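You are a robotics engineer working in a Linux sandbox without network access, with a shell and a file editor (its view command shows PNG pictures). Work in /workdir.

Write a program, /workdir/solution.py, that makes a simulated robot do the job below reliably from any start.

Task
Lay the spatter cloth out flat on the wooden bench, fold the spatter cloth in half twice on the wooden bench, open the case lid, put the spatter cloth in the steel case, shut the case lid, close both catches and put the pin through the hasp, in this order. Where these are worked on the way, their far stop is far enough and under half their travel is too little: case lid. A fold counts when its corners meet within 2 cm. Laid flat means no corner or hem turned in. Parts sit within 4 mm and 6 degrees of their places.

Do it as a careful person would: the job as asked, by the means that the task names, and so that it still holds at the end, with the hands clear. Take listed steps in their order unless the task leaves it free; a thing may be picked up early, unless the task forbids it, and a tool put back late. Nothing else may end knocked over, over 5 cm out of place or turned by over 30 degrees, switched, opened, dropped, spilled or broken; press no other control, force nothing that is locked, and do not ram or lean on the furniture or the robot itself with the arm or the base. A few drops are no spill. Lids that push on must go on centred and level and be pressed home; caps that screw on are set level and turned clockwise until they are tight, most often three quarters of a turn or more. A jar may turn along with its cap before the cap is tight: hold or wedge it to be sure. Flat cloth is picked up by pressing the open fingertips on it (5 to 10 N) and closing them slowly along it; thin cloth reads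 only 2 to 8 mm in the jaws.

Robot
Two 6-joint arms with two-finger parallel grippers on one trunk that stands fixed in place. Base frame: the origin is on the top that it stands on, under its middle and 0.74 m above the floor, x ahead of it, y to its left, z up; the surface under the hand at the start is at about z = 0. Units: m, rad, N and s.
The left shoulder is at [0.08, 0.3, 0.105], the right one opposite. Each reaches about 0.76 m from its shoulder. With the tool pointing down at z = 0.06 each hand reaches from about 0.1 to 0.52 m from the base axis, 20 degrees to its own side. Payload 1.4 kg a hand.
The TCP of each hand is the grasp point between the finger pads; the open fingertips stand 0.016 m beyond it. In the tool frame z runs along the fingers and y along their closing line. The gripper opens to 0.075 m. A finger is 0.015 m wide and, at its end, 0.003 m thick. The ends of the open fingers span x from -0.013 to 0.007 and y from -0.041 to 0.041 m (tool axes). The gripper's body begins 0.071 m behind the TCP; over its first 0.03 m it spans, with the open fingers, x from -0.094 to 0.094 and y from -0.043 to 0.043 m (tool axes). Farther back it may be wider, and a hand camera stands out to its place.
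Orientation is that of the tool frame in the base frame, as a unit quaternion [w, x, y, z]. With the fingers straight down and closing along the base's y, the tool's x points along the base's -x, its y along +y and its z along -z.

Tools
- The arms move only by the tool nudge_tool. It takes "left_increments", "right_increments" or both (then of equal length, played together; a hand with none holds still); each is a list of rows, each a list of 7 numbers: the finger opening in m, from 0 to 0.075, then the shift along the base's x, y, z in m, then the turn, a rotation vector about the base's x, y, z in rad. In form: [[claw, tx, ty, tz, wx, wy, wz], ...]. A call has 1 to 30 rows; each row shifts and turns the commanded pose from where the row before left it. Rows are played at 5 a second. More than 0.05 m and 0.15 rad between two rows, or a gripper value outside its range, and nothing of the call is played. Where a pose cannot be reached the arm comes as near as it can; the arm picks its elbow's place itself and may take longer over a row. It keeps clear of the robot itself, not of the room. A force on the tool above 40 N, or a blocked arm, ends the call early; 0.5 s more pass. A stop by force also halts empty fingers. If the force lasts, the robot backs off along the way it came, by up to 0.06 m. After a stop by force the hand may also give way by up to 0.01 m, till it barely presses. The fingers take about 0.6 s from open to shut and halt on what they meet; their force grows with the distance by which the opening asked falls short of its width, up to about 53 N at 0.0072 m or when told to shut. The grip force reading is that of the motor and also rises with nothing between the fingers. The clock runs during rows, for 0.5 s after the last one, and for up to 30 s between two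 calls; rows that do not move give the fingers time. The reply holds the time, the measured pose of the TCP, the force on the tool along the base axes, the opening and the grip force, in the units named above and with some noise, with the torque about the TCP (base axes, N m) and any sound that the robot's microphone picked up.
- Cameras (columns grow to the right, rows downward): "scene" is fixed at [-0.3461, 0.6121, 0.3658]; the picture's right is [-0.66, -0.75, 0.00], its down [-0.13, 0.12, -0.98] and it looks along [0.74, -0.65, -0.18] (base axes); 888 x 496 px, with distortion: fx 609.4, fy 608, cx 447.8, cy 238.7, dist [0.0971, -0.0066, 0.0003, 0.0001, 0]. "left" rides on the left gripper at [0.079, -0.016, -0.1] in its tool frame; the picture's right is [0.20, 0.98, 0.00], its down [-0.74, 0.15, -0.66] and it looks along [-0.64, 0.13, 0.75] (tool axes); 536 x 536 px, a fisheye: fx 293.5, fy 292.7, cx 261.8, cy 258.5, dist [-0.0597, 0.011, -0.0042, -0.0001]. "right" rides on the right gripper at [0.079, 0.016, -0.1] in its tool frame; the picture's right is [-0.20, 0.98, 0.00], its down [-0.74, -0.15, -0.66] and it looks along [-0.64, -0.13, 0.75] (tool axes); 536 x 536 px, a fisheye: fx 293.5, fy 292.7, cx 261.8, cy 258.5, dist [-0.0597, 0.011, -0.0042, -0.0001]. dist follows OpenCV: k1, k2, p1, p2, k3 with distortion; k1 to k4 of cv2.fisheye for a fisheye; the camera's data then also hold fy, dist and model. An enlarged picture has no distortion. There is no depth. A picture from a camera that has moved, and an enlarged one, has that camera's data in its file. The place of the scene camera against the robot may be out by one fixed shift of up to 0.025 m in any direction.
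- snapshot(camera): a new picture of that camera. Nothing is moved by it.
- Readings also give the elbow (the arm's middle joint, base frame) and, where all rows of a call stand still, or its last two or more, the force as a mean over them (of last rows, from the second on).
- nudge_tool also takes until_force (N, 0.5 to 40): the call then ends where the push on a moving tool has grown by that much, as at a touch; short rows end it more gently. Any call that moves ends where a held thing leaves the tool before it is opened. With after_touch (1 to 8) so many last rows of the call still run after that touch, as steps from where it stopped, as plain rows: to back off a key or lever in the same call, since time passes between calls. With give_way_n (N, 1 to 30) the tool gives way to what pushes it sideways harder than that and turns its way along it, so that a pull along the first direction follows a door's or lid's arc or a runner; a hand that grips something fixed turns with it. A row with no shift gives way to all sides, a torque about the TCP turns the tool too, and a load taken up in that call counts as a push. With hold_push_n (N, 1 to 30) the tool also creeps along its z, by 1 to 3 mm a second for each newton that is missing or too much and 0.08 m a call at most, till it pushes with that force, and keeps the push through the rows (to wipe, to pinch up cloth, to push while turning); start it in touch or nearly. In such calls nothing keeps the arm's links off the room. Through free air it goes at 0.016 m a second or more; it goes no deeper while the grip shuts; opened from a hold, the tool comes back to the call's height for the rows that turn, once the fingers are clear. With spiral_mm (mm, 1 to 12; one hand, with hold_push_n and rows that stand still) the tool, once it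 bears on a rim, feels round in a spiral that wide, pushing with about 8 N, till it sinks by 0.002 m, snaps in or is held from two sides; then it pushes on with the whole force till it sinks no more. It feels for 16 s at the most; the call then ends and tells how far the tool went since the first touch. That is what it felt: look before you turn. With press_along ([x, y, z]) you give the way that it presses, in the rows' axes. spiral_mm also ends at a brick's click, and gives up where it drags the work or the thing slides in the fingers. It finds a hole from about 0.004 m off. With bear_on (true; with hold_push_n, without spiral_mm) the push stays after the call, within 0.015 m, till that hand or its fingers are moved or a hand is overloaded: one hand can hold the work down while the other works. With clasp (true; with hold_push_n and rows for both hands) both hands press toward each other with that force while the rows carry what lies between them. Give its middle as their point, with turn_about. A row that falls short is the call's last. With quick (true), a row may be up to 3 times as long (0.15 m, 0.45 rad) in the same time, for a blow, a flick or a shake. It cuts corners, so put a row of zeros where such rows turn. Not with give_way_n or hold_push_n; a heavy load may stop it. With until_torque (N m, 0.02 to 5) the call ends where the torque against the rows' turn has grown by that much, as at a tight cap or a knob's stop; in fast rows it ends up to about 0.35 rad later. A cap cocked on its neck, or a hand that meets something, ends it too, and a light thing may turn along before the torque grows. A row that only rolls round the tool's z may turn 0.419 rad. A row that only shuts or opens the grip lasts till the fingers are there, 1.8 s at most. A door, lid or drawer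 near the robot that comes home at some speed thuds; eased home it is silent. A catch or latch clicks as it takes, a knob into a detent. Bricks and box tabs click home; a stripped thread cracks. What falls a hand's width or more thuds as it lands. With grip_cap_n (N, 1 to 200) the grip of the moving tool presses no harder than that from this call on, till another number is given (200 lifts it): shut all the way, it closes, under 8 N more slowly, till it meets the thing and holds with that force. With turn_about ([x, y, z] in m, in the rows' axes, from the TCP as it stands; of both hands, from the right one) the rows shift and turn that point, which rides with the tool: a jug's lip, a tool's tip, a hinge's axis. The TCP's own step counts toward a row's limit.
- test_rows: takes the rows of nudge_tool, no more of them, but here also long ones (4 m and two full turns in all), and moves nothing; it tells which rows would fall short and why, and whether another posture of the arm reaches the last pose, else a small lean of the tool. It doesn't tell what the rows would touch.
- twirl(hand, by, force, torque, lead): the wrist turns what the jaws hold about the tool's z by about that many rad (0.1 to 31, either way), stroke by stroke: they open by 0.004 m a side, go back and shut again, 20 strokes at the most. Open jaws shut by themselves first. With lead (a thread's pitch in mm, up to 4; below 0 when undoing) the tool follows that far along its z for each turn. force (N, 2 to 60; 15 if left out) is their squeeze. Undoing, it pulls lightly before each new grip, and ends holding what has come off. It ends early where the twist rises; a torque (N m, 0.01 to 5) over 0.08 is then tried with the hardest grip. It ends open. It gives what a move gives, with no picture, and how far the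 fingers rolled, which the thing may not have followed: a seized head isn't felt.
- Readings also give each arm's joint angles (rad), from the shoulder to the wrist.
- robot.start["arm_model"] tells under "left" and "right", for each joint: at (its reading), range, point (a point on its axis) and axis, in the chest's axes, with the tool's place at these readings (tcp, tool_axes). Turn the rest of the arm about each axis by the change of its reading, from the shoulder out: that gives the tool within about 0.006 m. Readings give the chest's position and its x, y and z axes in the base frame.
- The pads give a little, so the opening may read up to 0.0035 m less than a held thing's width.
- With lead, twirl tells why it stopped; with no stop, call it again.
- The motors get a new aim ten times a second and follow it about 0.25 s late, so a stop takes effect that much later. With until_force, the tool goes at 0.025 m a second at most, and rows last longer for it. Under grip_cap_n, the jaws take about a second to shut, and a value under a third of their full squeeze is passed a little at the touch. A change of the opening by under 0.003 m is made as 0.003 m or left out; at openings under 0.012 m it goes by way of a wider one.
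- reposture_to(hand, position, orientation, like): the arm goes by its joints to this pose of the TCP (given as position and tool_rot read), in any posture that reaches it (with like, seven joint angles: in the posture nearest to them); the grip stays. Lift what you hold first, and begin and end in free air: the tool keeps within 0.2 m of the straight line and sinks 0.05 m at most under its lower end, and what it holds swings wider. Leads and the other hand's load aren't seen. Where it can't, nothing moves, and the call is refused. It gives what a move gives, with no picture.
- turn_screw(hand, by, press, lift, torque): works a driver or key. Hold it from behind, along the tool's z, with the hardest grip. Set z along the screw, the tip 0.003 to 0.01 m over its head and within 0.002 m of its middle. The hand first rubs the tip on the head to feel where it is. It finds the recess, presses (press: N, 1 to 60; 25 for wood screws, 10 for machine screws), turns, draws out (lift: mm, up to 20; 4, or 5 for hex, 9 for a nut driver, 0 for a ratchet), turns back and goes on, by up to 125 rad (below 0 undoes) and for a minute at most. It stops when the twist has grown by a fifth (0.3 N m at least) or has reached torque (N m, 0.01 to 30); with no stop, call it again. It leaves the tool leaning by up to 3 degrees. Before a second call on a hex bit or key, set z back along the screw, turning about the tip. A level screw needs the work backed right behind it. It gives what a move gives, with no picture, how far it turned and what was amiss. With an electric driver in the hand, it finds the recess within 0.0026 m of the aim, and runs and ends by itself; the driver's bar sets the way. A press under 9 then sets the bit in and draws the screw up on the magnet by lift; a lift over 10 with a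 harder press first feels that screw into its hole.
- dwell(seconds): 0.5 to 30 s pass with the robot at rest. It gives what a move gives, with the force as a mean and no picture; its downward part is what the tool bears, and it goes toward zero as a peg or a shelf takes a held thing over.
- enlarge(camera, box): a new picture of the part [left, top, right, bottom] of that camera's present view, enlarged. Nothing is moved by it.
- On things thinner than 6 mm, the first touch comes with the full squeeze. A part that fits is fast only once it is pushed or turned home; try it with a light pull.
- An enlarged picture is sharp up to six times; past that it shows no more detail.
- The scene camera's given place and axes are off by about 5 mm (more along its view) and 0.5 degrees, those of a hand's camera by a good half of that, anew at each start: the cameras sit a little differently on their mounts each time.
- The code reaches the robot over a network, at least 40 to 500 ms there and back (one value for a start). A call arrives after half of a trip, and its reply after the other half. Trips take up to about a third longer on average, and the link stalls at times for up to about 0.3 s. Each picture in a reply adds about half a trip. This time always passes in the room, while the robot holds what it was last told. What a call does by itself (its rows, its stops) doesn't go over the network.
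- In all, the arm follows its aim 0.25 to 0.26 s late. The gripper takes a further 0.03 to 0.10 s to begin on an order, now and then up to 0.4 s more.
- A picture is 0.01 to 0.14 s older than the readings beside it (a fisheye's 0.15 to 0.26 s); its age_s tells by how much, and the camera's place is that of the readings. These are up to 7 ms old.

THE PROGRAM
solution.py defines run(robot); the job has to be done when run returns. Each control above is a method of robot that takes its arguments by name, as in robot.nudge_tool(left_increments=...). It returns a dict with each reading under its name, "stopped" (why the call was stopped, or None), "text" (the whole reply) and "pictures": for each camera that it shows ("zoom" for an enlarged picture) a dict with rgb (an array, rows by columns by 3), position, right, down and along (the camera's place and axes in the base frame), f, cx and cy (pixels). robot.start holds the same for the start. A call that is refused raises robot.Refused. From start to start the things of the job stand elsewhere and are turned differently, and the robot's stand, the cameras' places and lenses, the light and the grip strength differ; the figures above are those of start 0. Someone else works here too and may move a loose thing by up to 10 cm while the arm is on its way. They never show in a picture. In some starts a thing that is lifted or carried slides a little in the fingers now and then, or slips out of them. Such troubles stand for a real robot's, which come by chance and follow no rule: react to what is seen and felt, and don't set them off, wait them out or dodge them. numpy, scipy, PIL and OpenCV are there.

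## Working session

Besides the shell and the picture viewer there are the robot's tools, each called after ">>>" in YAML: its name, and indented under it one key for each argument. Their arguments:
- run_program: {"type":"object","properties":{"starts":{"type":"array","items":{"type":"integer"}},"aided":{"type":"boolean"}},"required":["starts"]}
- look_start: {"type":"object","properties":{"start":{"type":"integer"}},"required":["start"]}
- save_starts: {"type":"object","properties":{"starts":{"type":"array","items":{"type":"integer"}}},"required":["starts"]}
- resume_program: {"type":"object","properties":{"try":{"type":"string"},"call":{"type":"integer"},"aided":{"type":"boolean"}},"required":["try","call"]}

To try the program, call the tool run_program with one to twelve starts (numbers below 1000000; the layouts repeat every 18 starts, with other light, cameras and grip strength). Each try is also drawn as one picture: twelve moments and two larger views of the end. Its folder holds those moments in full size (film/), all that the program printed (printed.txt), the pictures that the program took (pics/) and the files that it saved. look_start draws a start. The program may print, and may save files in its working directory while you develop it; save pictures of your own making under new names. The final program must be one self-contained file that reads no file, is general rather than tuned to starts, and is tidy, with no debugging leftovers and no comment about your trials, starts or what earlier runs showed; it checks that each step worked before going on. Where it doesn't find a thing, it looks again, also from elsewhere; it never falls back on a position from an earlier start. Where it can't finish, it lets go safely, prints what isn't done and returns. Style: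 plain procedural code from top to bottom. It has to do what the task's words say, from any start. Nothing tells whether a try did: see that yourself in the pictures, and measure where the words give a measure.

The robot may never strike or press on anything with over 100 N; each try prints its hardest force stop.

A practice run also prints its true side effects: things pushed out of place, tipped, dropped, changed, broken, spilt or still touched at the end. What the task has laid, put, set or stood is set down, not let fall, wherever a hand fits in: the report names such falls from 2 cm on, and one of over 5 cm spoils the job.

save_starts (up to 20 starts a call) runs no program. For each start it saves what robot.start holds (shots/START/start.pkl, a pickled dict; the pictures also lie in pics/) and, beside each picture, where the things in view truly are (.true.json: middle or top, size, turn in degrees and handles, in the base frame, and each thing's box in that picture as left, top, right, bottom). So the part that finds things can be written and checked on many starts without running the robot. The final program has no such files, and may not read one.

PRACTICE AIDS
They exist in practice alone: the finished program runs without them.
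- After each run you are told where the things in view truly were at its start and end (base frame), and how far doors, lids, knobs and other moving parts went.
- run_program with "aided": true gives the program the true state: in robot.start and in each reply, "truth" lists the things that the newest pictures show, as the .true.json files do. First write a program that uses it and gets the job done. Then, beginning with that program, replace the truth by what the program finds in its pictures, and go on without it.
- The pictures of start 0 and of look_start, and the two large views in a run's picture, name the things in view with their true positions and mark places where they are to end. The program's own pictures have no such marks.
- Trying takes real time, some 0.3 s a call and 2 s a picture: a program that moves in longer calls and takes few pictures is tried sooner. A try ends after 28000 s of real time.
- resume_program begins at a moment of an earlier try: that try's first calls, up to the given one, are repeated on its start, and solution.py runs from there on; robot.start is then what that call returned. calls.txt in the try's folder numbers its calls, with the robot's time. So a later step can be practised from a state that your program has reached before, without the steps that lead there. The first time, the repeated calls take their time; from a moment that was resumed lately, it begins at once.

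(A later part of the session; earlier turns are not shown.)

```bash
cd /workdir; cat src/d_hold.py; sed -n 1,348p src/g_fold.py
```

```text
# ---------------------------------------------------------------- taking and carrying

HOVER = 0.06
RELEASE = 0.029  # from this height the pinched pleat springs open as it lands


def heading(v):
    return np.arctan2(v[..., 1], v[..., 0])


def level(angle):
    """The level unit vector with this heading."""
    return np.stack([np.cos(angle), np.sin(angle), 0 * angle], -1)


def wrap(angle, period=2 * np.pi):
    return (angle + period / 2) % period - period / 2


def strain(hand, q, grip, want=0.015, **room):
    """A cost that is nil where the arm has room in its joints and round it, and passes 1 where it has too little."""
    return (np.maximum(0.16 - joint_room(q), 0) / 0.09) ** 4 + (
        np.maximum(want - clearance(hand, q, grip, **room), 0) / (want - 0.004)) ** 4


def stance(hand, point, closing, grip, tilt=0.0, toward=(0, 0, 0), camera=(0, 0, 0), **room):
    """The best tool axes for a pinch at a point along the heading `closing`, and their cost.

    The fingertips are level, or by `tilt` the one ahead is higher. If they can, they point down and so far `toward`,
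    and the hand's camera stands out to the side `camera`."""
    yaw, lean = (a.ravel() for a in np.meshgrid(closing + np.radians(np.arange(0, 360, 5)), np.arange(-0.75, 0.8, 0.05)))
    R = hand_axes(yaw, lean)
    cost = size(R[..., 2] * [1, 1, 0] - toward) ** 2 + 8 * wrap(yaw + np.pi / 2 - closing, np.pi) ** 2
    cost += size(np.array(camera)) * (R[..., 0] @ camera < 0)
    R, cost = spin(tilt * level(closing - np.pi / 2)) @ R[cost < 2], cost[cost < 2]
    for rise in (0, HOVER):
        q = joints_at(hand, point + rise * UP, R)
        cost = cost + strain(hand, q, grip, **room) + 0.015 * np.nan_to_num((q[:, 4:] ** 2).sum(1))
    return R[np.argmin(cost)], cost.min()


def stances(points, closings, grip, tilts, cameras_out=0):
    """The tool axes for hands that pinch at the same time and keep clear of each other, and the greater cost."""
    axes, costs, other = {}, {}, False
    for hand in ("left", "right", "left"):
        across = points[OTHER[hand]] - points[hand]
        toward = unit(across) * max(0, 6 * (0.205 - size(across)))
        axes[hand], costs[hand] = stance(hand, points[hand], closings[hand], grip, tilts[hand], toward,
                                         -cameras_out * unit(across), other=other)
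        other = joints_at(hand, points[hand] + HOVER / 2 * UP, axes[hand])
    return axes, max(costs.values())


def hover(hand, point, R, opening):
    travel(hand, joints_at(hand, point + HOVER * UP, R), grip=opening)


def bear_down(points, push):
    """From above them, set the fingertips on these points and press."""
    follow({hand: line(hand, point + 0.012 * UP) for hand, point in points.items()}, 0.02)
    settle({hand: point + 0.009 * UP for hand, point in points.items()}, 0.002)
    shift(points, -0.012 * UP, 0.007)
    play({hand: [[S.grip[hand], 0, 0, 0, 0, 0, 0]] * 5 for hand in points}, hold_push_n=push, press_along=[0, 0, -1])


def pinch(points, push=7):
    """From above it, press the open fingertips on the cloth and close them along it. True if cloth is then held."""
    bear_down(points, push)
    for hand in points: look(hand)  # dev
    for _ in range(3):
        steps = np.arange(0, max(map(width, points)) - 0.003, 0.004)[::-1]
        rows = [[opening, 0, 0, 0, 0, 0, 0] for opening in [*steps, 0]]
        if not play(dict.fromkeys(points, rows), hold_push_n=push, press_along=[0, 0, -1]):
            break
    S.held.update({hand: tip_pose(hand)[1] for hand in points})
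    S.touched.update({hand: tip_pose(hand)[0][2] for hand in points})
    ease(points, 0.015)
    for hand in points: look(hand); note("pinched", hand, width(hand))  # dev
    return all(map(holds, points))


def undo_pinch(hands, opening, push=7):
    """Press pinched cloth back on the bench and open the fingertips along it, so that it lies flat again."""
    bear_down({hand: tip_pose(hand)[0] * [1, 1, 0] for hand in hands}, push)
    rows = [[step, 0, 0, 0, 0, 0, 0] for step in np.arange(0.012, opening, 0.004)]
    play(dict.fromkeys(hands, rows), hold_push_n=push, press_along=[0, 0, -1])
    shift(hands, 0.09 * UP, 0.04)


def holds(hand):
    return width(hand) > 0.00025


def ease(hands, height, within=0.006):
    """Take the push off the bench."""
    aims = {hand: tip_pose(hand)[0] * [1, 1, 0] + height * UP for hand in hands}
    shift(hands, (0.012 + height) * UP)
    settle(aims, within)


def plan_carry(hand, route, beside):
    """Joint readings that take the fingertips along a route, the jaws kept square to the cloth as the arm allows."""
    start, R = tip_pose(hand)
    points = through([start, *route], 6)
    turning = Rotation.from_matrix(S.held[hand] @ R.T).as_rotvec()
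    wishes = spin(np.linspace(0, 1, len(points))[:, None] * turning) @ R
    path = [joints(hand)]
    for k, (point, wish) in enumerate(zip(points[1:], wishes[1:]), 1):
        hem, other = np.cross(wish[:, 1], UP), beside is not None and beside[k]
        for spread in (0.4, 0.12, 0.03):
            tries = spin(np.linspace(0, spread, 120)[:, None] * S.random.normal(size=(120, 3))) @ R
            q = joints_at(hand, point, tries)
            cost = 0.6 * angle_between(tries, wish) ** 2 + 2 * size(hem @ (tries - wish)) ** 2 + 0.2 * size(q - path[-1]) ** 2
            best = np.argmin(np.nan_to_num(cost + strain(hand, q, S.grip[hand], 0.02, other=other), nan=1e9))
            R = tries[best]
        path.append(q[best])


def carry(routes, step=0.02, **options):
    """Take the hands along their routes, turning them to the axes in S.held."""
    paths = {}
    for hand in ("left", "right", "left") if len(routes) > 1 else routes:
        paths[hand] = plan_carry(hand, routes[hand], paths.get(OTHER[hand]))
    for hand, path in paths.items():  # dev
        note("carry", hand, "room", joint_room(path).min(), "clear", clearance(hand, path, 0, other=paths.get(OTHER[hand], False)).min(), "jump", abs(np.diff(path, axis=0)).max(), "z", forward(hand, path[-1])[1][:, 2].round(2), "y", forward(hand, path[-1])[1][:, 1].round(2))  # dev
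    return follow({hand: through(path, 4) for hand, path in paths.items()}, step, **options)


def turn_held(hands, angle):
    S.held.update({hand: turn(2, wrap(angle)) @ S.held[hand] for hand in hands})


def between_hands():
    return tip_pose("right")[0] - tip_pose("left")[0]


def abreast(x, y, z, span):
    """Places for the two hands side by side about a point of the bench's frame."""
    return {hand: at_bench(x, y + SIDE[hand] * span / 2, z) for hand in SIDE}


def stretch(most):
    """Move the hands apart till the cloth between them is taut. Returns how far apart they then are."""
    way = unit(between_hands())
    while size(between_hands()) < most:
        stopped = play({hand: [[0, *(-0.003 * SIDE[hand] * way), 0, 0, 0], [0] * 7, [0] * 7] for hand in SIDE})
        pull = np.subtract(S.reply["left_force"], S.reply["right_force"]) @ way / 2
        note("span", size(between_hands()), "pull", pull)  # dev
        if stopped or pull > 3:
            break
    return size(between_hands())


def let_go(hands, opening=0.06):
    """Open the fingers where they are and lift them clear."""
    fingers(hands, [0.012, opening / 2, opening, opening])
    aims = {hand: tip_pose(hand)[0] + 0.07 * UP for hand in hands}
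    carry({hand: [aim] for hand, aim in aims.items()})
    for hand, aim in aims.items():
        if tip_pose(hand)[0][2] < aim[2] - 0.03:  # the robot stops both hands when one comes too near to its base
            carry({hand: [aim + [0.03, 0, 0]]})


def put_down():
    """Lower what the hands hold till it rests on something, and let go of it."""
    for hand in SIDE:
        if S.grip[hand] == 0 and holds(hand):
            shift([hand], -max(tip_pose(hand)[0][2] - 0.02, 0.001) * UP, 0.02, until_force=8)
    for hand in SIDE:
        fingers([hand], [max(S.grip[hand], 0.04)] * 2, grip_cap_n=200)
        if tip_pose(hand)[0][2] < 0.15:
            shift([hand], 0.07 * UP)


@contextlib.contextmanager
def another_try():
    """If the steps within fail, put down what is held and go on."""
    try:
        yield
    except (Failed, S.robot.Refused) as why:
        report(f"Trying again: {why}.")
        note("FAILED", traceback.format_exc()[-400:])  # dev
        put_down()


# ---------------------------------------------------------------- folding

# A fold is pinched up as a ridge along the middle line. Hung from it and drawn along, both halves come down as one.
GATHER = 0.047  # the opening from which a ridge is pinched up
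TENT = 0.068  # at this height of the ridge the cloth is taut, and its ends still lie on the bench
PACKET = 0.135  # how far the twice folded cloth hangs below the fingertips
TWO_LAYERS, FOUR_LAYERS = 0.00195, 0.00285  # the jaws read more than this on so many layers


def drape(places, way, length, ends, lean):
    """Hang the held cloth over these places, and draw it along `way` as it sinks, so that all layers trail."""
    draw(places, way, [(0, length + 0.02)], 0.003, step=0.015)
    look("right"); state("hang")  # dev
    draw(places, way, [(0.02, length + 0.004), (0.05, length - 0.012), (0.085, length - 0.025)], 0.01, step=0.012)
    S.held.update({hand: spin(lean * np.cross(UP, way)) @ S.held[hand] for hand in places})
    draw(places, way, ends, 0.003, step=0.012)
    look("right"); state("draped"); note("lean", *(tip_pose(h)[1][:, 2] for h in places))  # dev


def slip_off(hands, way):
    """Let go of a crease, and draw the fingers off it along `way` and up."""
    fingers(hands, [0.012, 0.022, 0.022, 0.022])
    steps = 0.04 * way + 0.03 * UP, 0.05 * way + 0.08 * UP
    carry({hand: [tip_pose(hand)[0] + step for step in steps] for hand in hands}, 0.012)


def close_lightly():
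    """Shut the right hand slowly on what stands between its fingers. True if it then holds all four layers."""
    for _ in range(3):
        openings = [*np.arange(0, width("right") - 0.003, 0.004)[::-1], 0, 0]
        if not play({"right": [[opening, 0, 0, 0.0002 * (-1) ** k, 0, 0, 0] for k, opening in enumerate(openings)]}):
            break
    S.held["right"] = tip_pose("right")[1]
    look("right"); state("closed"); note("closed", width("right"))  # dev
    return FOUR_LAYERS < width("right") < 0.012


def hems_about(view, way, inward, offsets, at):
    """How far the cloth reaches on the bench behind and ahead of the fingertips that carry this view's camera."""
    tip, steps = tip_pose(view["hand"])[0], np.arange(0.03, 0.21, CELL)
    reaches = [reach_of(view, tip + at * inward, sign * way, steps, (offsets - at)[:, None] * inward) for sign in (-1, 1)]
    note("hems", view["hand"], 1000 * np.array(reaches), "true", np.sort(1000 * (true_corners() - tip) @ way).round(), width(view["hand"]))  # dev
    LOG[-1].update(tag=f"hems{tip[2] > .03 and S.grip[view['hand']] == 0:d}", way=way)  # dev
    return reaches


def on_edge(view, edge, inward):
    """A point of the cloth's edge, set right by a close view of it."""
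    lines = np.arange(-0.07, 0.071, 0.005)[:, None] * np.cross(UP, inward)
    off = reach_of(view, edge, -inward, np.arange(-0.03, 0.036, CELL), lines)
    note("on_edge", view["hand"], 1000 * off)  # dev
    if not abs(off) < 0.02:
        raise Failed("the cloth has been moved")
    return edge - 0.6 * off * inward


def on_middle(hand, edge, way, inward):
    """The middle of a full-length edge of the cloth, set right by a look from above it."""
    view = look(hand)
    behind, ahead = hems_about(view, way, inward, np.arange(0.01, 0.12, 0.005), 0.03)
    off = (tip_pose(hand)[0] - edge) @ way + (ahead - behind) / 2
    if not (abs(behind + ahead - CLOTH) < 0.03 and abs(off) < 0.02):
        raise Failed("the cloth has been moved")
    return on_edge(view, edge, inward) + 0.7 * off * way


def pinch_middle(mask):
    """Pinch up a ridge across the flat cloth, a hand at each end of it. Returns these ends, and the way across it."""
    corners = outer_corners(mask)
    ends = {"left": corners[[0, 3]].mean(0), "right": corners[[1, 2]].mean(0)}
    way, (x, y, _) = into_cloth(ends), in_bench(ends["right"])
    inward = {hand: SIDE[hand] * np.cross(way, UP) for hand in SIDE}
    insets = {"left": 0.021, "right": max(0.022, (x < TRAY_X + 0.04) * (TRAY_Y + 0.02 - y))}
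    points = {hand: ends[hand] + insets[hand] * inward[hand] for hand in SIDE}
    axes, cost = stances(points, dict.fromkeys(SIDE, heading(way)), GATHER, S.tilt, 1)
    note("ridge1", cost, *(x for h in SIDE for x in (axes[h][:, 0], axes[h][:, 2])), S.trim, S.tilt)  # dev
    if cost > 8:
        turn_cloth(middle_of(mask), lane_middle(), wrap(S.bench[2] - heading(way)))
        raise Failed("the cloth lay out of reach")
    for hand in ("right", "left"):
        insets[hand] += 0.007 * (axes[hand][:, 0] @ inward[hand] > 0)
        hover(hand, points[hand], axes[hand], GATHER)
    for hand in SIDE:
        points[hand] = on_middle(hand, ends[hand], way, inward[hand]) + insets[hand] * inward[hand] + S.trim[hand] * way
    pinch(points)
    return {hand: points[hand] - 0.0015 * inward[hand] + S.touched[hand] * UP for hand in SIDE}, way


def halves_match(way, within, least, most, thickness):
    """True if the cloth reaches as far behind both hands as ahead, `within` so much, and in all from `least` to `most`.

    What is out goes into the next pinch: its place, or its tilt where one fingertip has only pushed the cloth along."""
    good = True
    for hand in SIDE:
        behind, ahead = hems_about(look(hand), way, SIDE[hand] * np.cross(way, UP), np.arange(0, 0.09, 0.005), -0.015)
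        firm, out = width(hand) > thickness, np.nan_to_num(ahead - behind)
        good &= firm and abs(out + 0.001) < within and least < ahead + behind < most
        if firm:
            S.trim[hand] += np.clip(0.08 * out, -0.0015, 0.0015)
        else:
            S.tilt[hand] = np.clip(S.tilt[hand] - np.clip(2 * out, -0.035, 0.035), -0.08, 0.08)
        note("MISS1", hand, 1000 * (ahead - behind), 1000 * (ahead + behind), width(hand), good)  # dev
    return good


def fold_first(mask):
    """Fold the flat cloth into a strip that lies across the lane, its crease toward the robot."""
    ends, way = pinch_middle(mask)
    if not halves_match(way, 0.016, CLOTH - 0.055, CLOTH - 0.019, TWO_LAYERS):
        undo_pinch(SIDE, GATHER + 0.012)
        raise Failed("the ridge was not pinched up well")
    draw(ends, way, [(0, TENT)], 0.003, step=0.012)
    if not halves_match(way, 0.012, 0.165, 0.225, TWO_LAYERS / 2):
        draw(ends, way, [(0.03, 0.055), (0.05, 0.02)], 0.01, step=0.012)
        let_go(SIDE, 0.04)
        raise Failed("the ridge was off the middle")
    length, span = (CLOTH - GATHER) / 2 + 0.006, size(between_hands())
    carry({hand: [tip_pose(hand)[0] * [1, 1, 0] + (length + 0.025) * UP] for hand in SIDE}, 0.015)
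    turn_held(SIDE, S.bench[2] - heading(way))
    places = abreast(min(out_from_robot(0.445), 0.105), LANE, 0, span)
    drape(places, -away(), length, [(0.135, length - 0.07), (0.175, 0.03), (0.19, 0.016)], 0.6)
    slip_off(SIDE, -0.6 * away())


def pull_ridge(mask, tilt):
    """Pinch the strip at its crease, where both layers come, and pull till a ridge runs right across it.

    Returns the middle of the ridge, and the way across it."""
    box = bundle(mask)[0]
    way, across = unit(box[1] - box[0]), unit(box[3] - box[0])
    crease = edge_of(mask, -across)
    R = stance("right", crease + 0.011 * across, heading(way), 0.068, tilt)[0]
    hover("right", crease + 0.011 * across, R, 0.068)
    point = on_middle("right", crease, way, across) + 0.011 * across
    if not (pinch({"right": point}) and width("right") > FOUR_LAYERS):
        undo_pinch(["right"], OPEN)
        raise Failed("not both layers were pinched up")
    state("gathered")  # dev
    for pull, height in ((0.06, 0.017), (0.07, 0.028)):
        draw({"right": point}, -across, [(pull, height)], step=0.005)
        reach = sum(hems_about(look("right"), way, across, np.arange(0, 0.14, 0.005), 0.135))
        state(f"pull{1000 * pull:.0f}")  # dev
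        if not reach > 0.264:
            break
    return point + (0.07 - pull) * across, way


def ends_about(way):
    """How far the strip reaches behind and ahead of the right hand, which holds its middle."""
    return hems_about(look("right"), way, np.cross(UP, way), np.arange(-0.06, 0.061, 0.005), 0.06)


def raise_ridge(point, way, slack):
    """Let go of the ridge, take it anew at its middle and raise it. True if it is held deep, evenly and squarely."""
    for _ in range(3):
        fingers(["right"], [0.012, 0.03])
        shift(["right"], 0.035 * UP)
        go("right", point + 0.05 * UP, stance("right", point + 0.01 * UP, heading(way), 0.046)[0], grip=0.046)
        look("right"); state("over")  # dev
        go("right", point + 0.015 * UP)
        settle({"right": point + 0.0095 * UP})
        if close_lightly():
            if not sum(ends_about(way)) > 0.25:
                break
            draw({"right": point}, way, [(0, 0.04)], 0.003, step=0.012)
    held = width("right") > FOUR_LAYERS
    draw({"right": point}, way, [(0, TENT)], 0.003, step=0.012)
    behind, ahead = ends_about(way)
    state("tent"); note("MISS2", 1000 * (ahead - behind), 1000 * (ahead + behind))  # dev
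    return held and holds("right") and abs(ahead - behind - 0.0045) < 0.0085 and 0.1575 - slack < ahead + behind < 0.183


def lay_packet(way):
    """Lift the cloth by its held middle, and lay it down on the bench with the new crease to the right."""
    right = np.cross(away(), UP)
    turn_held(["right"], heading(right) - heading(way))
    carry({"right": [tip_pose("right")[0] * [1, 1, 0] + (PACKET + 0.025) * UP]}, 0.012)
    path = [(0.11, PACKET - 0.03), (0.145, PACKET - 0.045), (0.175, PACKET - 0.075),
            (0.19, 0.035), (0.2, 0.016), (0.215, 0.012)]
    drape({"right": at_bench(out_from_robot(0.3), -0.18)}, right, PACKET, path, 0.6)
    slip_off(["right"], 0.6 * right)


def straighten(mask):
    """Draw the ends of the rumpled strip apart."""
    x, outward = in_bench(middle_of(mask))[0], {hand: SIDE[hand] * np.cross(UP, away()) for hand in SIDE}
    drag({hand: (edge_of(mask, out) - 0.025 * out, at_bench(x, LANE) + 0.135 * out) for hand, out in outward.items()})


def is_folded(mask, length, fill):
    """True if an outline is that of the cloth folded to half its breadth and this length, and fills its box so far."""
    sides = bundle(mask)[1]
    note("folded?", sides, fill_of(mask))  # dev
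    return fill_of(mask) > fill and abs(sides[0] - length - 0.007) < 0.016 and abs(sides[1] - CLOTH / 2 - 0.006) < 0.015


def fold_second():
    """Fold the strip into a packet, anew while its ridge comes up unevenly. True if an even packet then lies there."""
    tries, drags = [(0, 0), (0.025, 0), (-0.02, 0.002), (0.045, 0.004), (0, 0.007), (0.025, 0.01)], 0
    while True:
        mask = survey(lane_middle())[1]
        state("fold1")  # dev
        if tries and is_folded(mask, CLOTH, 0.89):
            tilt, slack = tries.pop(0)
            with another_try():
                point, way = pull_ridge(mask, tilt)
                if raise_ridge(point, way, slack):
                    lay_packet(way)
                    mask = survey(lane_middle())[1]
                    state("fold2")  # dev
                    return is_folded(mask, CLOTH / 2, 0.938)
                report("Trying again: the second ridge came up unevenly.")
                draw({"right": point}, way, [(0, 0.022)], 0.01, step=0.012)
                let_go(["right"], 0.03)
        elif tries and drags < 4 and bundle(mask)[1][0] < CLOTH - 0.005:
            straighten(mask)
            drags += 1
        else:
            return False


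def open_strip(mask, inset):
    """Lift the strip by the far corners of its top layer, so that it falls open, and lay it down."""
    ends = dict(zip(SIDE, outer_corners(mask)[[3, 2]]))
    way = into_cloth(ends)
    points = {hand: end - (0.014 + inset) * way + inset * SIDE[hand] * np.cross(way, UP) for hand, end in ends.items()}
    axes, cost = stances(points, dict.fromkeys(SIDE, heading(way)), 0.042, S.tilt, 1)
    note("open_strip", cost)  # dev
    if cost > 8:
        raise Failed("the cloth lay out of reach")
    for hand in ("right", "left"):
        hover(hand, points[hand], axes[hand], 0.042)
    if not pinch(points) or max(map(width, SIDE)) > FOUR_LAYERS:
        undo_pinch(SIDE, 0.05)
        raise Failed("the top layer was not held alone")
    turn_held(SIDE, S.bench[2] - heading(way))
    S.inset = min(inset, INSET)
    swap_hems()


def shake_out(mask, opening):
    """Lift the cloth by the far left corner of its top layer, so that it falls open, and lay it along the lane."""
    corner = outer_corners(mask)[3]
    point = corner + (opening / 2 + 0.025) * unit(middle_of(mask) - corner)
    hover("right", point, stance("right", point, S.bench[2], opening)[0], opening)
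    if not pinch({"right": point}, 9):
        raise Failed("the pinch missed")
    start, end = at_bench(out_from_robot(0.39), LANE + 0.1), at_bench(out_from_robot(0.27), LANE - 0.12)
    carry({"right": [point + 0.15 * UP, start + 0.4 * UP]})
    scene()  # dev
    draw({"right": start}, end - start, [(0, 0.37), (0.25, 0.28), (0.6, 0.14), (1, RELEASE)], 0.01)
    let_go(["right"])


def unfold():
    """Undo folds that have gone wrong."""
    mask = survey(lane_middle())[1]
    ways = [(open_strip, inset) for inset in (0.022, 0.034, 0.046) if bundle(mask)[1][0] > 0.22]
    for undo, measure in ways + [(shake_out, opening) for opening in (0.045, 0.06, 0.07)]:
        with another_try():
            return undo(mask, measure)
        mask = survey(lane_middle())[1]
        state("unfold")  # dev


def fold_twice():
    """Lay the cloth flat and fold it twice, anew from where it is not as it should be."""
    S.trim = {"left": 0.0, "right": -0.0025}  # the right fingertips creep ahead as they press
    S.tilt = {"left": 0.0, "right": -0.018}  # so that both of them bear on the cloth
    while S.reply["clock"] < PATIENCE:
        with another_try():
            mask = lay_flat()
            report("The cloth lies flat.")
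            fold_first(mask)
            if fold_second():
                return
            report("Trying again: the corners do not meet.")
            unfold()
    raise Failed("the cloth does not come to lie as it should")


# ---------------------------------------------------------------- putting the cloth in the case

def take_packet(mask, bite):
    """Take the packet by its crease, one finger of the right hand below it. Returns the way from there into it."""
    box = bundle(mask)[0]
    inward = unit(box[0] - box[1])
    crease, grip = edge_of(mask, -inward), bite * inward + 0.0115 * UP
    tilts = {tilt: stance("right", crease + grip, heading(inward), 0.032, tilt) for tilt in (0.75, 0.65, 0.55, 0.45)}
    tilt = min(tilts, key=lambda tilt: tilts[tilt][1] - 3 * tilt)
    R, cost = tilts[tilt]
    note("take_packet", cost, tilt, R[:, 2], bite)  # dev
    if cost > 8:
        raise Failed("the cloth lay out of reach")
    back = -0.035 * R[:, 2]
    hover("right", crease + grip + back - 0.02 * UP, R, 0.032)
    go("right", crease + grip + back, step=0.02)
    point = on_edge(look("right"), crease, inward) + grip
    state("near")  # dev
    settle({"right": point + back}, 0.002)
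    go("right", point + 0.003 * UP, step=0.01)
    settle({"right": point}, 0.0015)
    look("right"); state("round")  # dev
    if not close_lightly():
        slip_off(["right"], -0.6 * inward)
        raise Failed("not all layers were held")
    S.held["right"] = spin(tilt * np.cross(UP, inward)) @ R
    return inward


def lay_in_case(inward):
    """Carry the packet, held by its crease, over the open case and lay it on the floor from the hinge on."""
    way, places = level(S.case[2] - np.pi / 2), {"right": at_case(0, 0.092, 0.004)}
    turn_held(["right"], heading(way) - heading(-inward))
    carry({"right": [tip_pose("right")[0] * [1, 1, 0] + (PACKET + 0.09) * UP]}, step=0.012)
    path = [(0.15, PACKET + 0.09), (0.06, PACKET + 0.08), (0.04, PACKET + 0.025), (0.002, PACKET + 0.023)]
    draw(places, way, path, 0.01, step=0.015)
    scene()  # dev
    drape(places, way, PACKET - 0.008, [(0.125, PACKET - 0.078), (0.15, 0.032), (0.161, 0.016)], 0.35)
    slip_off(["right"], 0.3 * way)


def lies_in_case():
    """True if views from above show cloth on the case's floor and none on or over its walls."""
    x, y = np.meshgrid(*[np.arange(-0.14, 0.14, 0.002)] * 2)
    ring, points, views = np.maximum(abs(x), abs(y)), at_case(x, y, 0.05), []
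    while len(views) < 2 or len(views) < 5 and np.any(seen, 0)[ring < 0.1].mean() < 0.85:
        views.append(look_over("right", square(at_case(0, 0, 0.004), 0.2), views, 0.3))
        seen = [sample(view, unhidden(view), points) > 0.99 for view in views]
    bare = np.any([clear & (sample(view, orangeness(view), points) < 0.5) for view, clear in zip(views, seen)], 0)
    inside, over = ((np.any(seen, 0) & ~bare)[where].sum() * 0.002 ** 2 for where in (ring < 0.1, ring > 0.107))
    state("stowed"); note("in case", inside, over, np.any(seen, 0)[ring < 0.1].mean())  # dev
    return inside > 0.008 and over < 0.0001


def stow():
    for bite in (0.011, 0.016, 0.021, 0.016, 0.026):
        with another_try():
            mask = survey(lane_middle())[1]
            state("packet")  # dev
            lay_in_case(take_packet(mask, bite))
        with another_try():
            park("left")
            if lies_in_case():
                return
    raise Failed("the cloth is not in the case")
```

```bash
cd /workdir; diff src/old/r051/d_hold.py src/d_hold.py; diff src/old/r051/c_move.py src/c_move.py; diff src/old/r051/e_see.py src/e_see.py; for s in 240 237 241; do echo == $s; cat runs/053_start$s/printed.txt | cut -c1-160 | head -30; done
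```

```text
183c183,184
<     except (Failed, S.robot.Refused):
---
>     except (Failed, S.robot.Refused) as why:
>         report(f"Trying again: {why}.")
91c91,92
<     boxes = [([-1, -2], [TRAY_X, TRAY_Y, 0.012]), ([-1, -2], [TRAY_X, TRAY_Y - 0.02, 0.045]), ([-1, FIXTURE_Y], [1, 2, 0.075])]
---
>     boxes = [([-1, -2], [TRAY_X, TRAY_Y, 0.012]), ([-1, -2], [TRAY_X, TRAY_Y - 0.02, 0.045]),
>              ([-1, FIXTURE_Y], [1, 2, 0.075])]
192a194,213
> def back_off(hand):
>     """Draw the arm back over its own base, the way that leaves it the most room."""
>     start = joints(hand)
>     goals = np.r_[start[0], -0.7, 1.95, 1.3, start[4:]] + 0.2 * S.random.normal(size=(300, 6))
>     paths = through([start + 0 * goals, goals])
>     room = np.minimum(clearance(hand, paths[:, 1:], width(hand)), 0.3 * joint_room(paths[:, 1:]))
>     follow({hand: paths[np.argmax(room.min(1) + 0.3 * room.mean(1) + 0.5 * room[:, -1])]})
> 
> 
> def route_to(hand, goal, floor):
>     """A joint path to the readings `goal`, by one turning point, round what is in the way."""
>     start, spread = joints(hand), np.linspace(0, 0.7, 240)[:, None] * [1, 1, 1, 1, 0.5, 0.3]
>     vias = np.clip((start + goal) / 2 + spread * S.random.normal(size=spread.shape), JOINT_LOW + 0.06, JOINT_HIGH - 0.06)
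>     paths = through([start + 0 * vias, vias, goal + 0 * vias], 9)
>     tight = np.maximum(0.03 - clearance(hand, paths, floor=floor), 0) + 0.3 * np.maximum(0.05 - joint_room(paths), 0)
>     legs = np.stack([size(vias - start), size(vias - goal)], -1)
>     via = vias[np.argmin(legs.sum(1) + ((1000 * tight ** 2 + 10 * tight) * np.maximum(legs, 1).repeat(9, 1)).sum(1))]
>     return through([start, via, goal], 20)
> 
> 
194,203c215,223
<     """Take the arm through free air to the joint readings `goal`, round what is in the way."""
<     spread = np.linspace(0, 0.7, 240)[:, None] * [1, 1, 1, 1, 0.5, 0.3]
<     for _ in range(3):
<         start = joints(hand)
<         vias = np.clip((start + goal) / 2 + spread * S.random.normal(size=spread.shape), JOINT_LOW + 0.06, JOINT_HIGH - 0.06)
<         paths = through([start + 0 * vias, vias, goal + 0 * vias], 9)
<         tight = np.maximum(0.03 - clearance(hand, paths, floor=floor), 0) + 0.3 * np.maximum(0.05 - joint_room(paths), 0)
<         legs = np.stack([size(vias - start), size(vias - goal)], -1)
<         via = vias[np.argmin(legs.sum(1) + ((1000 * tight ** 2 + 10 * tight) * np.maximum(legs, 1).repeat(9, 1)).sum(1))]
<         if follow({hand: through([start, via, goal], 20)}, step=0.045, grip=grip):
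---
>     """Take the arm through free air to the joint readings `goal`. Where the robot is in its way, it backs off first."""
>     for attempt in range(3):
>         path = route_to(hand, goal, floor)
>         room = own_clearance(hand, path, width(hand), True)
>         if attempt or room.min() < min(room[-1], 0) - 0.015:
>             note("BACK", hand, attempt, room.min(), room[0], room[-1])  # dev
>             back_off(hand)
>             path = route_to(hand, goal, floor)
>         if follow({hand: path}, step=0.045, grip=grip):
== 240
  77 s  Done: find the things.
 245 s  The cloth lies flat.
 291 s  Trying again: the ridge was not pinched up well.
 311 s  The cloth lies flat.
 349 s  Trying again: the ridge was not pinched up well.
1089 s  The cloth lies flat.
1124 s  Trying again: the ridge was not pinched up well.
1302 s  The cloth lies flat.
1346 s  Trying again: the ridge was not pinched up well.
1502 s  The cloth lies flat.
1546 s  Trying again: the ridge was not pinched up well.
1550 s  Stopped: the cloth does not come to lie as it should. Not done: lay the cloth flat and fold it twice, open the lid, put the cloth in the case, shut the 
== 237
  91 s  Done: find the things.
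 866 s  The cloth lies flat.
 912 s  Trying again: the ridge was not pinched up well.
1539 s  Trying again: the cloth does not lie flat.
1543 s  Stopped: the cloth does not come to lie as it should. Not done: lay the cloth flat and fold it twice, open the lid, put the cloth in the case, shut the 
== 241
  89 s  Done: find the things.
 490 s  The cloth lies flat.
 614 s  Trying again: not both layers were pinched up.
 688 s  Trying again: the second ridge came up unevenly.
 815 s  Trying again: the second ridge came up unevenly.
 892 s  Trying again: the cloth has been moved.
 918 s  Trying again: the cloth has been moved.
 949 s  Trying again: the cloth has been moved.
 974 s  Trying again: the corners do not meet.
1047 s  Trying again: the top layer was not held alone.
1564 s  Trying again: the cloth does not lie flat.
1569 s  Stopped: the cloth does not come to lie as it should. Not done: lay the cloth flat and fold it twice, open the lid, put the cloth in the case, shut the 
```

```bash
cd /workdir; ls runs/053_start240 | head; ls runs/053_start240/pics | wc -l; head -c 700 runs/053_start240/calls.txt; echo; grep -nE "" runs/053_start240/calls.txt | awk '{print}' | cut -c1-170 | sed -n '/ 27[0-9]\.[0-9]* s/,/ 29[2-9]\.[0-9]* s/p' | head -40; ls runs/053_start240/pics | sed -n 1,6p; cat runs/053_start240/pics/$(ls runs/053_start240/pics | grep json | sed -n 40p) | head -c 600
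```

```text
calls.txt
film
film.png
pics
printed.txt
solution.py
316
1 1.2 s nudge_tool
2 2.8 s nudge_tool
3 4.0 s nudge_tool
4 5.5 s nudge_tool
5 11.1 s nudge_tool
6 11.2 s snapshot
7 12.2 s nudge_tool
8 13.9 s nudge_tool
9 14.0 s snapshot
10 17.4 s nudge_tool
11 17.4 s snapshot
12 19.1 s nudge_tool
13 19.1 s snapshot
14 21.6 s nudge_tool
15 21.6 s snapshot
16 26.2 s nudge_tool
17 26.3 s snapshot
18 28.9 s nudge_tool
19 29.0 s snapshot
20 30.7 s nudge_tool
21 30.8 s snapshot
22 34.0 s nudge_tool
23 34.0 s snapshot
24 36.5 s nudge_tool
25 36.5 s snapshot
26 39.0 s nudge_tool
27 39.1 s snapshot
28 41.8 s nudge_tool
29 43.9 s nudge_tool
30 44.0 s snapshot
31 46.5 s nudge_tool
32 46.5 s snapshot
33 48.6 s nudge_tool
34 48.7 s snapshot
35 50.7 s nudge_tool
36 50.
156:156 274.8 s nudge_tool
157:157 275.6 s nudge_tool
158:158 276.4 s nudge_tool
159:159 277.1 s nudge_tool
160:160 277.2 s snapshot
161:161 277.3 s snapshot
162:162 278.2 s nudge_tool
163:163 279.0 s nudge_tool
164:164 279.7 s nudge_tool
165:165 280.7 s nudge_tool
166:166 282.3 s nudge_tool
167:167 290.3 s nudge_tool
168:168 291.4 s nudge_tool
169:169 292.4 s nudge_tool
000_left.json
000_left.png
000_right.json
000_right.png
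000_scene.json
000_scene.png
{"position": [0.1462, -0.3056, 0.2754], "right": [-0.5366, 0.8436, -0.0204], "down": [0.4469, 0.3046, 0.8412], "along": [0.7159, 0.4422, -0.5404], "f": 293.5, "cx": 261.8, "cy": 258.5, "fy": 292.7, "dist": [-0.0597, 0.011, -0.0042, -0.0001], "model": "fisheye", "age_s": 0.221}
```

```bash
cd /workdir; cat > /tmp/m1.py <<'E'
import sys,re,glob,os
from PIL import Image, ImageDraw
def snaps(run):
    out=[]
    for l in open(run+'/calls.txt'):
        m=re.match(r'(\d+) ([\d.]+) s (\w+)',l)
        if m and m[3] in('snapshot','enlarge'): out.append((int(m[1]),float(m[2])))
    pics=sorted(p for p in glob.glob(run+'/pics/*.png') if not os.path.basename(p).startswith('000'))
    return list(zip(out,pics))
def sheet(items,name,cols=5,w=380):
    rows=(len(items)+cols-1)//cols
    im=Image.new('RGB',(cols*w,rows*w))
    for i,(lab,p) in enumerate(items):
        a=Image.open(p).convert('RGB').resize((w,w)); d=ImageDraw.Draw(a); d.rectangle((0,0,200,14),fill='black'); d.text((2,2),lab,fill='white')
        im.paste(a,((i%cols)*w,(i//cols)*w))
    im.save(name)
if __name__=='__main__':
    run='runs/053_start240'; s=snaps(run); print(len(s), len(glob.glob(run+'/pics/*.png')))
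    items=[]
    for t in (291,349,1124,1346,1546):
        c=[x for x in s if x[0][1]<t-3][-2:]
        items+= [(f"{x[0][1]} {os.path.basename(x[1])}",x[1]) for x in c]
    sheet(items[0::2]+items[1::2],'/tmp/m.png')
E
python3 /tmp/m1.py
```

```text
155 158
```

View /tmp/m.png

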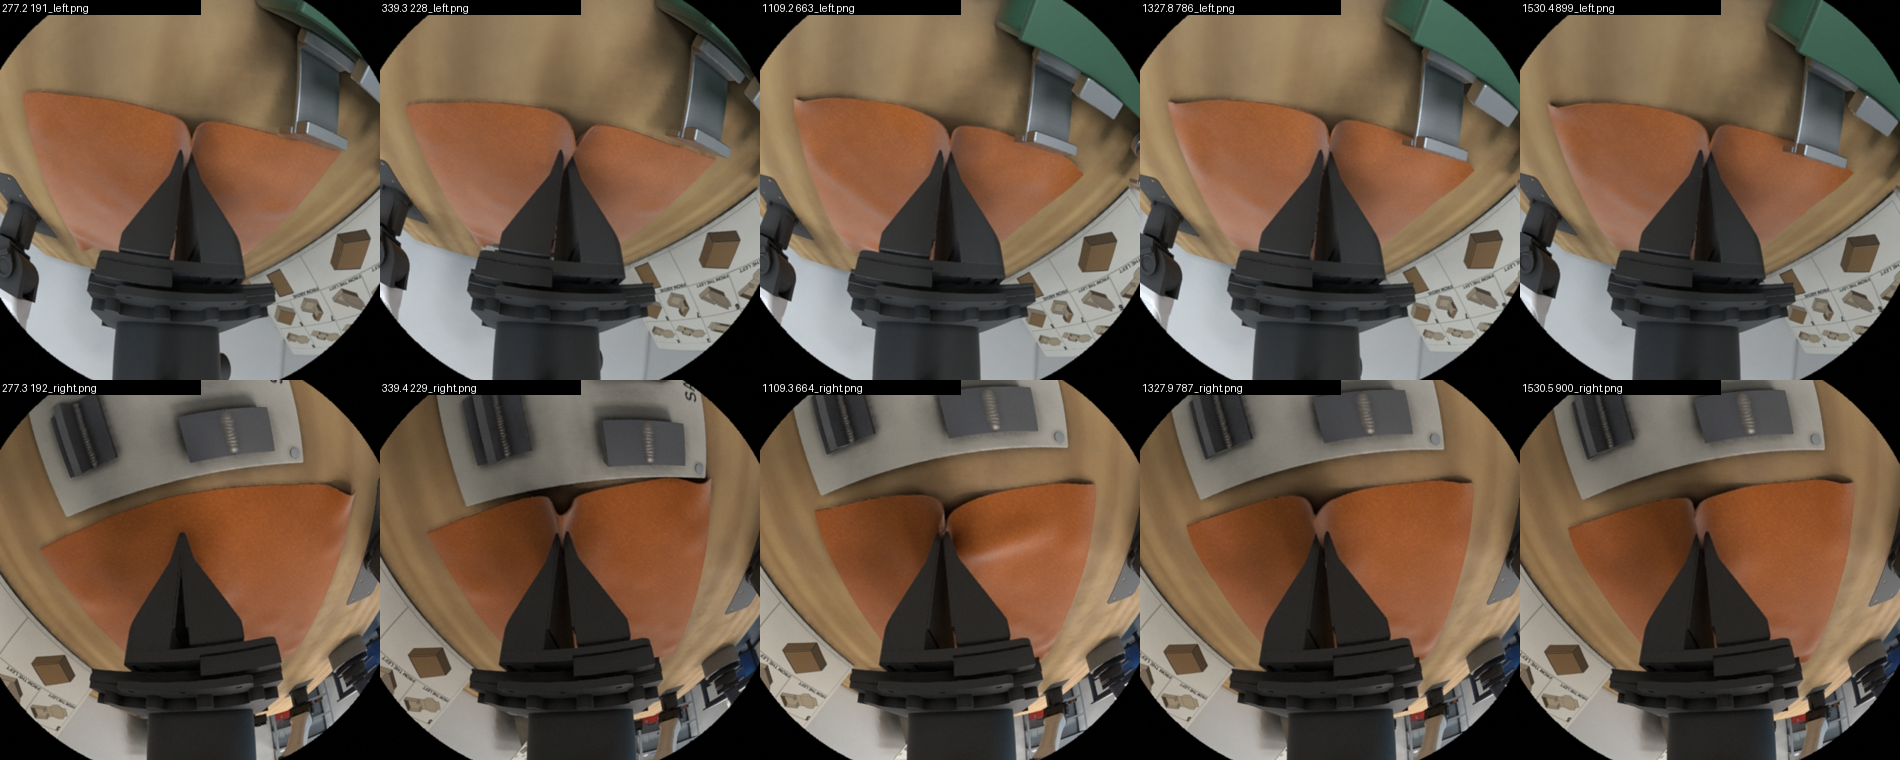

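```bash
cd /workdir; grep -n "def reach_of" -A22 src/e_see.py; grep -n "def unhidden" -A16 src/e_see.py; grep -n "def orangeness" -A12 src/*.py; grep -n "def wooden" -A10 src/e_see.py; grep -h "MISS1" runs/051_start*/printed.txt runs/050_start*/printed.txt runs/049_start*/printed.txt | cut -c1-90 | head -90
```

```text
167:def reach_of(view, point, outward, steps, lines):
168-    """How far a view shows the cloth to reach from a point along `outward`; NaN if it shows no edge within the steps.
169-
170-    The edge is traced on parallel lines that start so far beside the point."""
171-    grid = point * [1, 1, 0] + CELL * UP + steps[:, None] * outward + lines[:, None]
172-    seen, cloth = sample(view, unhidden(view), grid) > 0.99, sample(view, orangeness(view), grid) > 0.5
173-    edge = (cloth & seen)[:, :-6] & np.all([(seen & ~cloth)[:, k:k - 6] for k in range(1, 6)], 0)
174-    found = edge.any(1)
175-    ends = steps[np.argmax(edge[found] * np.arange(edge.shape[1]), 1)] + CELL / 2
176-    return theilslopes(ends, lines[found] @ np.cross(UP, outward), method="joint")[1] if found.sum() > 5 else np.nan
177-
178-
179-def corner_near(view, point, inward, reach=0.03):
180-    """The square corner that a view shows about a point, as (place, inward), or None."""
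181-    steps, fits = np.arange(-reach, reach + 0.02, CELL), []
182-    orange, clear = np.clip(orangeness(view), 0, 1), unhidden(view)
183-    for angle in np.arange(-0.3, 0.31, 0.05):
184-        a, b = level(heading(inward) + angle - np.pi / 4), level(heading(inward) + angle + np.pi / 4)
185-        patch = point + steps[:, None, None] * a + steps[:, None] * b
186-        seen = (sample(view, clear, patch) > 0.99) & (size(patch - point - 0.01 * inward) < reach + 0.008)
187-        votes = (2 * sample(view, orange, patch) - 1) * seen
188-        within = votes[::-1, ::-1].cumsum(0).cumsum(1)[::-1, ::-1]
189-        i, j = np.unravel_index(np.argmax(within), within.shape)
30:def unhidden(view):
31-    """The pixels that are inside the lens's circle and not behind the fingers or an arm."""
32-    mask = np.zeros(view["rgb"].shape[:2], np.uint8)
33-    cv2.circle(mask, (int(view["cx"]), int(view["cy"])), 272, 1, -1)
34-    mask[:3] = mask[:, :3] = mask[:, -3:] = mask[355:] = 0
35-    p, R = true_tool(view["hand"], view["q"], S.errors[view["hand"]])
36-    finger = np.array([[0.009, -0.002, 0.019], [0.009, 0.006, 0.019], [0.009, 0.03, -0.054], [0.009, 0.03, -0.07],
37-                       [-0.05, -0.002, -0.06], [-0.013, -0.002, 0.016]]) + [0, view["grip"] / 2, 0]
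38-    for side in (1, -1):
39-        cv2.fillPoly(mask, [project(view, p + (finger * [1, side, 1]) @ R.T).round().astype(np.int32)], 0)
40-    small = rays(view, np.mgrid[0:mask.shape[0]:4, 0:mask.shape[1]:4][::-1].transpose(1, 2, 0) + 1.5)
41-    hidden = behind_arms(view["eye"], small.reshape(-1, 3), *view["arms"]).reshape(small.shape[:2])
42-    return mask * ~cv2.resize(hidden.astype(np.uint8), mask.shape[::-1], interpolation=cv2.INTER_NEAREST).astype(bool)
43-
44-
45-def map_points(z=0.001):
46-    return at_bench(MAP_X[:, None], MAP_Y, z)
src/e_see.py:19:def orangeness(view):
src/e_see.py-20-    """About 1 on the cloth and 0 on the wood."""
src/e_see.py-21-    red, yellow = tints(view)
src/e_see.py-22-    return np.where(red > yellow + 0.4, 0, (red - 0.4 * yellow) / 0.21)
src/e_see.py-23-
src/e_see.py-24-
src/e_see.py-25-def wooden(view):
src/e_see.py-26-    red, yellow = tints(view)
src/e_see.py-27-    return (abs(red) < 0.1) & (abs(yellow) < 0.17) & (orangeness(view) < 0.5)
src/e_see.py-28-
src/e_see.py-29-
src/e_see.py-30-def unhidden(view):
src/e_see.py-31-    """The pixels that are inside the lens's circle and not behind the fingers or an arm."""
25:def wooden(view):
26-    red, yellow = tints(view)
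27-    return (abs(red) < 0.1) & (abs(yellow) < 0.17) & (orangeness(view) < 0.5)
28-
29-
30-def unhidden(view):
31-    """The pixels that are inside the lens's circle and not behind the fingers or an arm."""
32-    mask = np.zeros(view["rgb"].shape[:2], np.uint8)
33-    cv2.circle(mask, (int(view["cx"]), int(view["cy"])), 272, 1, -1)
34-    mask[:3] = mask[:, :3] = mask[:, -3:] = mask[355:] = 0
35-    p, R = true_tool(view["hand"], view["q"], S.errors[view["hand"]])
```

```bash
cd /workdir; sed -n 1,175p src/a_geom.py | grep -nE "^def |^[A-Z_]+ ?=" ; grep -n "def true_camera" -A10 src/*.py; grep -n "def readings_for" -A4 src/a_geom.py;  grep -n "def fit_errors" -A32 src/b_calib.py; grep -l "MISS1" runs/0*/printed.txt | tail -20; ls shots | tr '\n' ' '
```

```text
15:SIDE = {"left": 1.0, "right": -1.0}
16:OTHER = {"left": "right", "right": "left"}
17:JOINT_LOW = np.array([-2.5, -1.536, 0.4, -1.536, -1.536, -2.059])
18:JOINT_HIGH = np.array([2.5, 2.059, 3.054, 1.536, 1.536, 2.059])
19:DOWN = np.diag([-1.0, 1.0, -1.0])
20:UP = np.array([0.0, 0.0, 1.0])
21:TIP = np.array([0.003, 0.0, 0.016])  # between the fingertips, in tool axes
22:OPEN = 0.075
24:S = SimpleNamespace()  # what the program knows of the robot and the bench
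31:def report(text):
35:def unit(v):
40:def size(v):
44:def turn(axis, angle):
56:def spin(vector):
60:def arm_base(hand):
64:def links(hand, q):
78:def forward(hand, q):
82:def inverse(hand, p, R):
99:def joint_room(q):
106:def read_joints(reply, hand):
111:def true_tool(hand, q, errors):
118:def readings_for(hand, p, R):
125:def true_camera(hand, q, errors):
136:def to_pixels(view, X):
147:def to_rays(view, pixels):
159:def project(view, points):
163:def rays(view, pixels):
167:def on_plane(view, pixels, z):
172:def sample(view, image, points):
src/a_geom.py:125:def true_camera(hand, q, errors):
src/a_geom.py-126-    p, R = true_tool(hand, q, errors)
src/a_geom.py-127-    s = SIDE[hand]
src/a_geom.py-128-    along, right = unit([-0.643, 0.133 * s, 0.754]), unit([0.203 * s, 0.979, 0])
src/a_geom.py-129-    down = unit(np.cross(along, right))
src/a_geom.py-130-    mount = np.column_stack([np.cross(down, along), down, along])
src/a_geom.py-131-    return p + R @ ([0.079, -0.0163 * s, -0.1002] + errors[9:12]), R @ spin(errors[12:15]) @ mount
src/a_geom.py-132-
src/a_geom.py-133-
src/a_geom.py-134-# ---------------------------------------------------------------- the cameras
src/a_geom.py-135-
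118:def readings_for(hand, p, R):
119-    """The joint readings at which the TCP truly has this pose."""
120-    errors = S.errors[hand]
121-    tilt = spin([*errors[15:], 0])
122-    return inverse(hand, (p - arm_base(hand) - errors[6:9]) @ tilt + arm_base(hand), tilt.T @ R) - errors[:6]
88:def fit_errors(views, case, rest):
89-    """Both arms' errors and the case's place, from its outline in all views. rest: the joints at the start."""
90-    lines = [case_outline(v) for v in views]
91-    views = [(v, line) for v, line in zip(views, lines) if len(line) > 15]
92-    if min(sum(v["hand"] == hand for v, _ in views) for hand in SIDE) < 4:
93-        return case, S.errors, np.ones(1)
94-    tips = {h: fingertip_pixels([v for v, _ in views if v["hand"] == h]) for h in SIDE}
95-
96-    def misses(x, scale):
97-        out = []
98-        for hand, errors in zip(SIDE, x[3:].reshape(2, -1)):
99-            own = [(v, line) for v, line in views if v["hand"] == hand]
100-            eyes, axes = true_camera(hand, np.array([v["q"] for v, _ in own]), errors)
101-            for (_, line), eye, A in zip(own, eyes, axes):
102-                miss = outline_miss(eye, line @ A.T, x[:3]) / scale
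103-                out.append(np.sign(miss) * np.sqrt(np.log1p(miss ** 2) * 16 / len(line)))
104-            view = dict(own[0][0], eye=eyes[0], axes=axes[0])
105-            p, R = true_tool(hand, view["q"], errors)
106-            out += [(project(view, p + R @ tip) - pixel) / 0.7 for tip, pixel in tips[hand]]
107-            out += [errors / ERROR_SPREAD, (true_tool(hand, rest[hand], errors)[0] - forward(hand, rest[hand])[0]) / 0.004]
108-        return np.concatenate(out)
109-
110-    x = np.r_[case, 0 * ERROR_SPREAD, 0 * ERROR_SPREAD]
111-    for scale in (0.04, 0.01, 0.003):
112-        x = least_squares(misses, x, x_scale=np.r_[0.02, 0.02, 0.05, ERROR_SPREAD, ERROR_SPREAD], args=(scale,),
113-                          max_nfev=15).x
114-    errors = dict(zip(SIDE, x[3:].reshape(2, -1)))
115-    left_over = []
116-    for v, line in views:
117-        eye, A = true_camera(v["hand"], v["q"], errors[v["hand"]])
118-        left_over.append(np.median(abs(outline_miss(eye, line @ A.T, x[:3]))))
119-    return x[:3], errors, np.array(left_over)
0 1 10 11 12 13 14 15 16 17 18 2 27 3 35 36 4 45 5 54 6 7 8 9 
```

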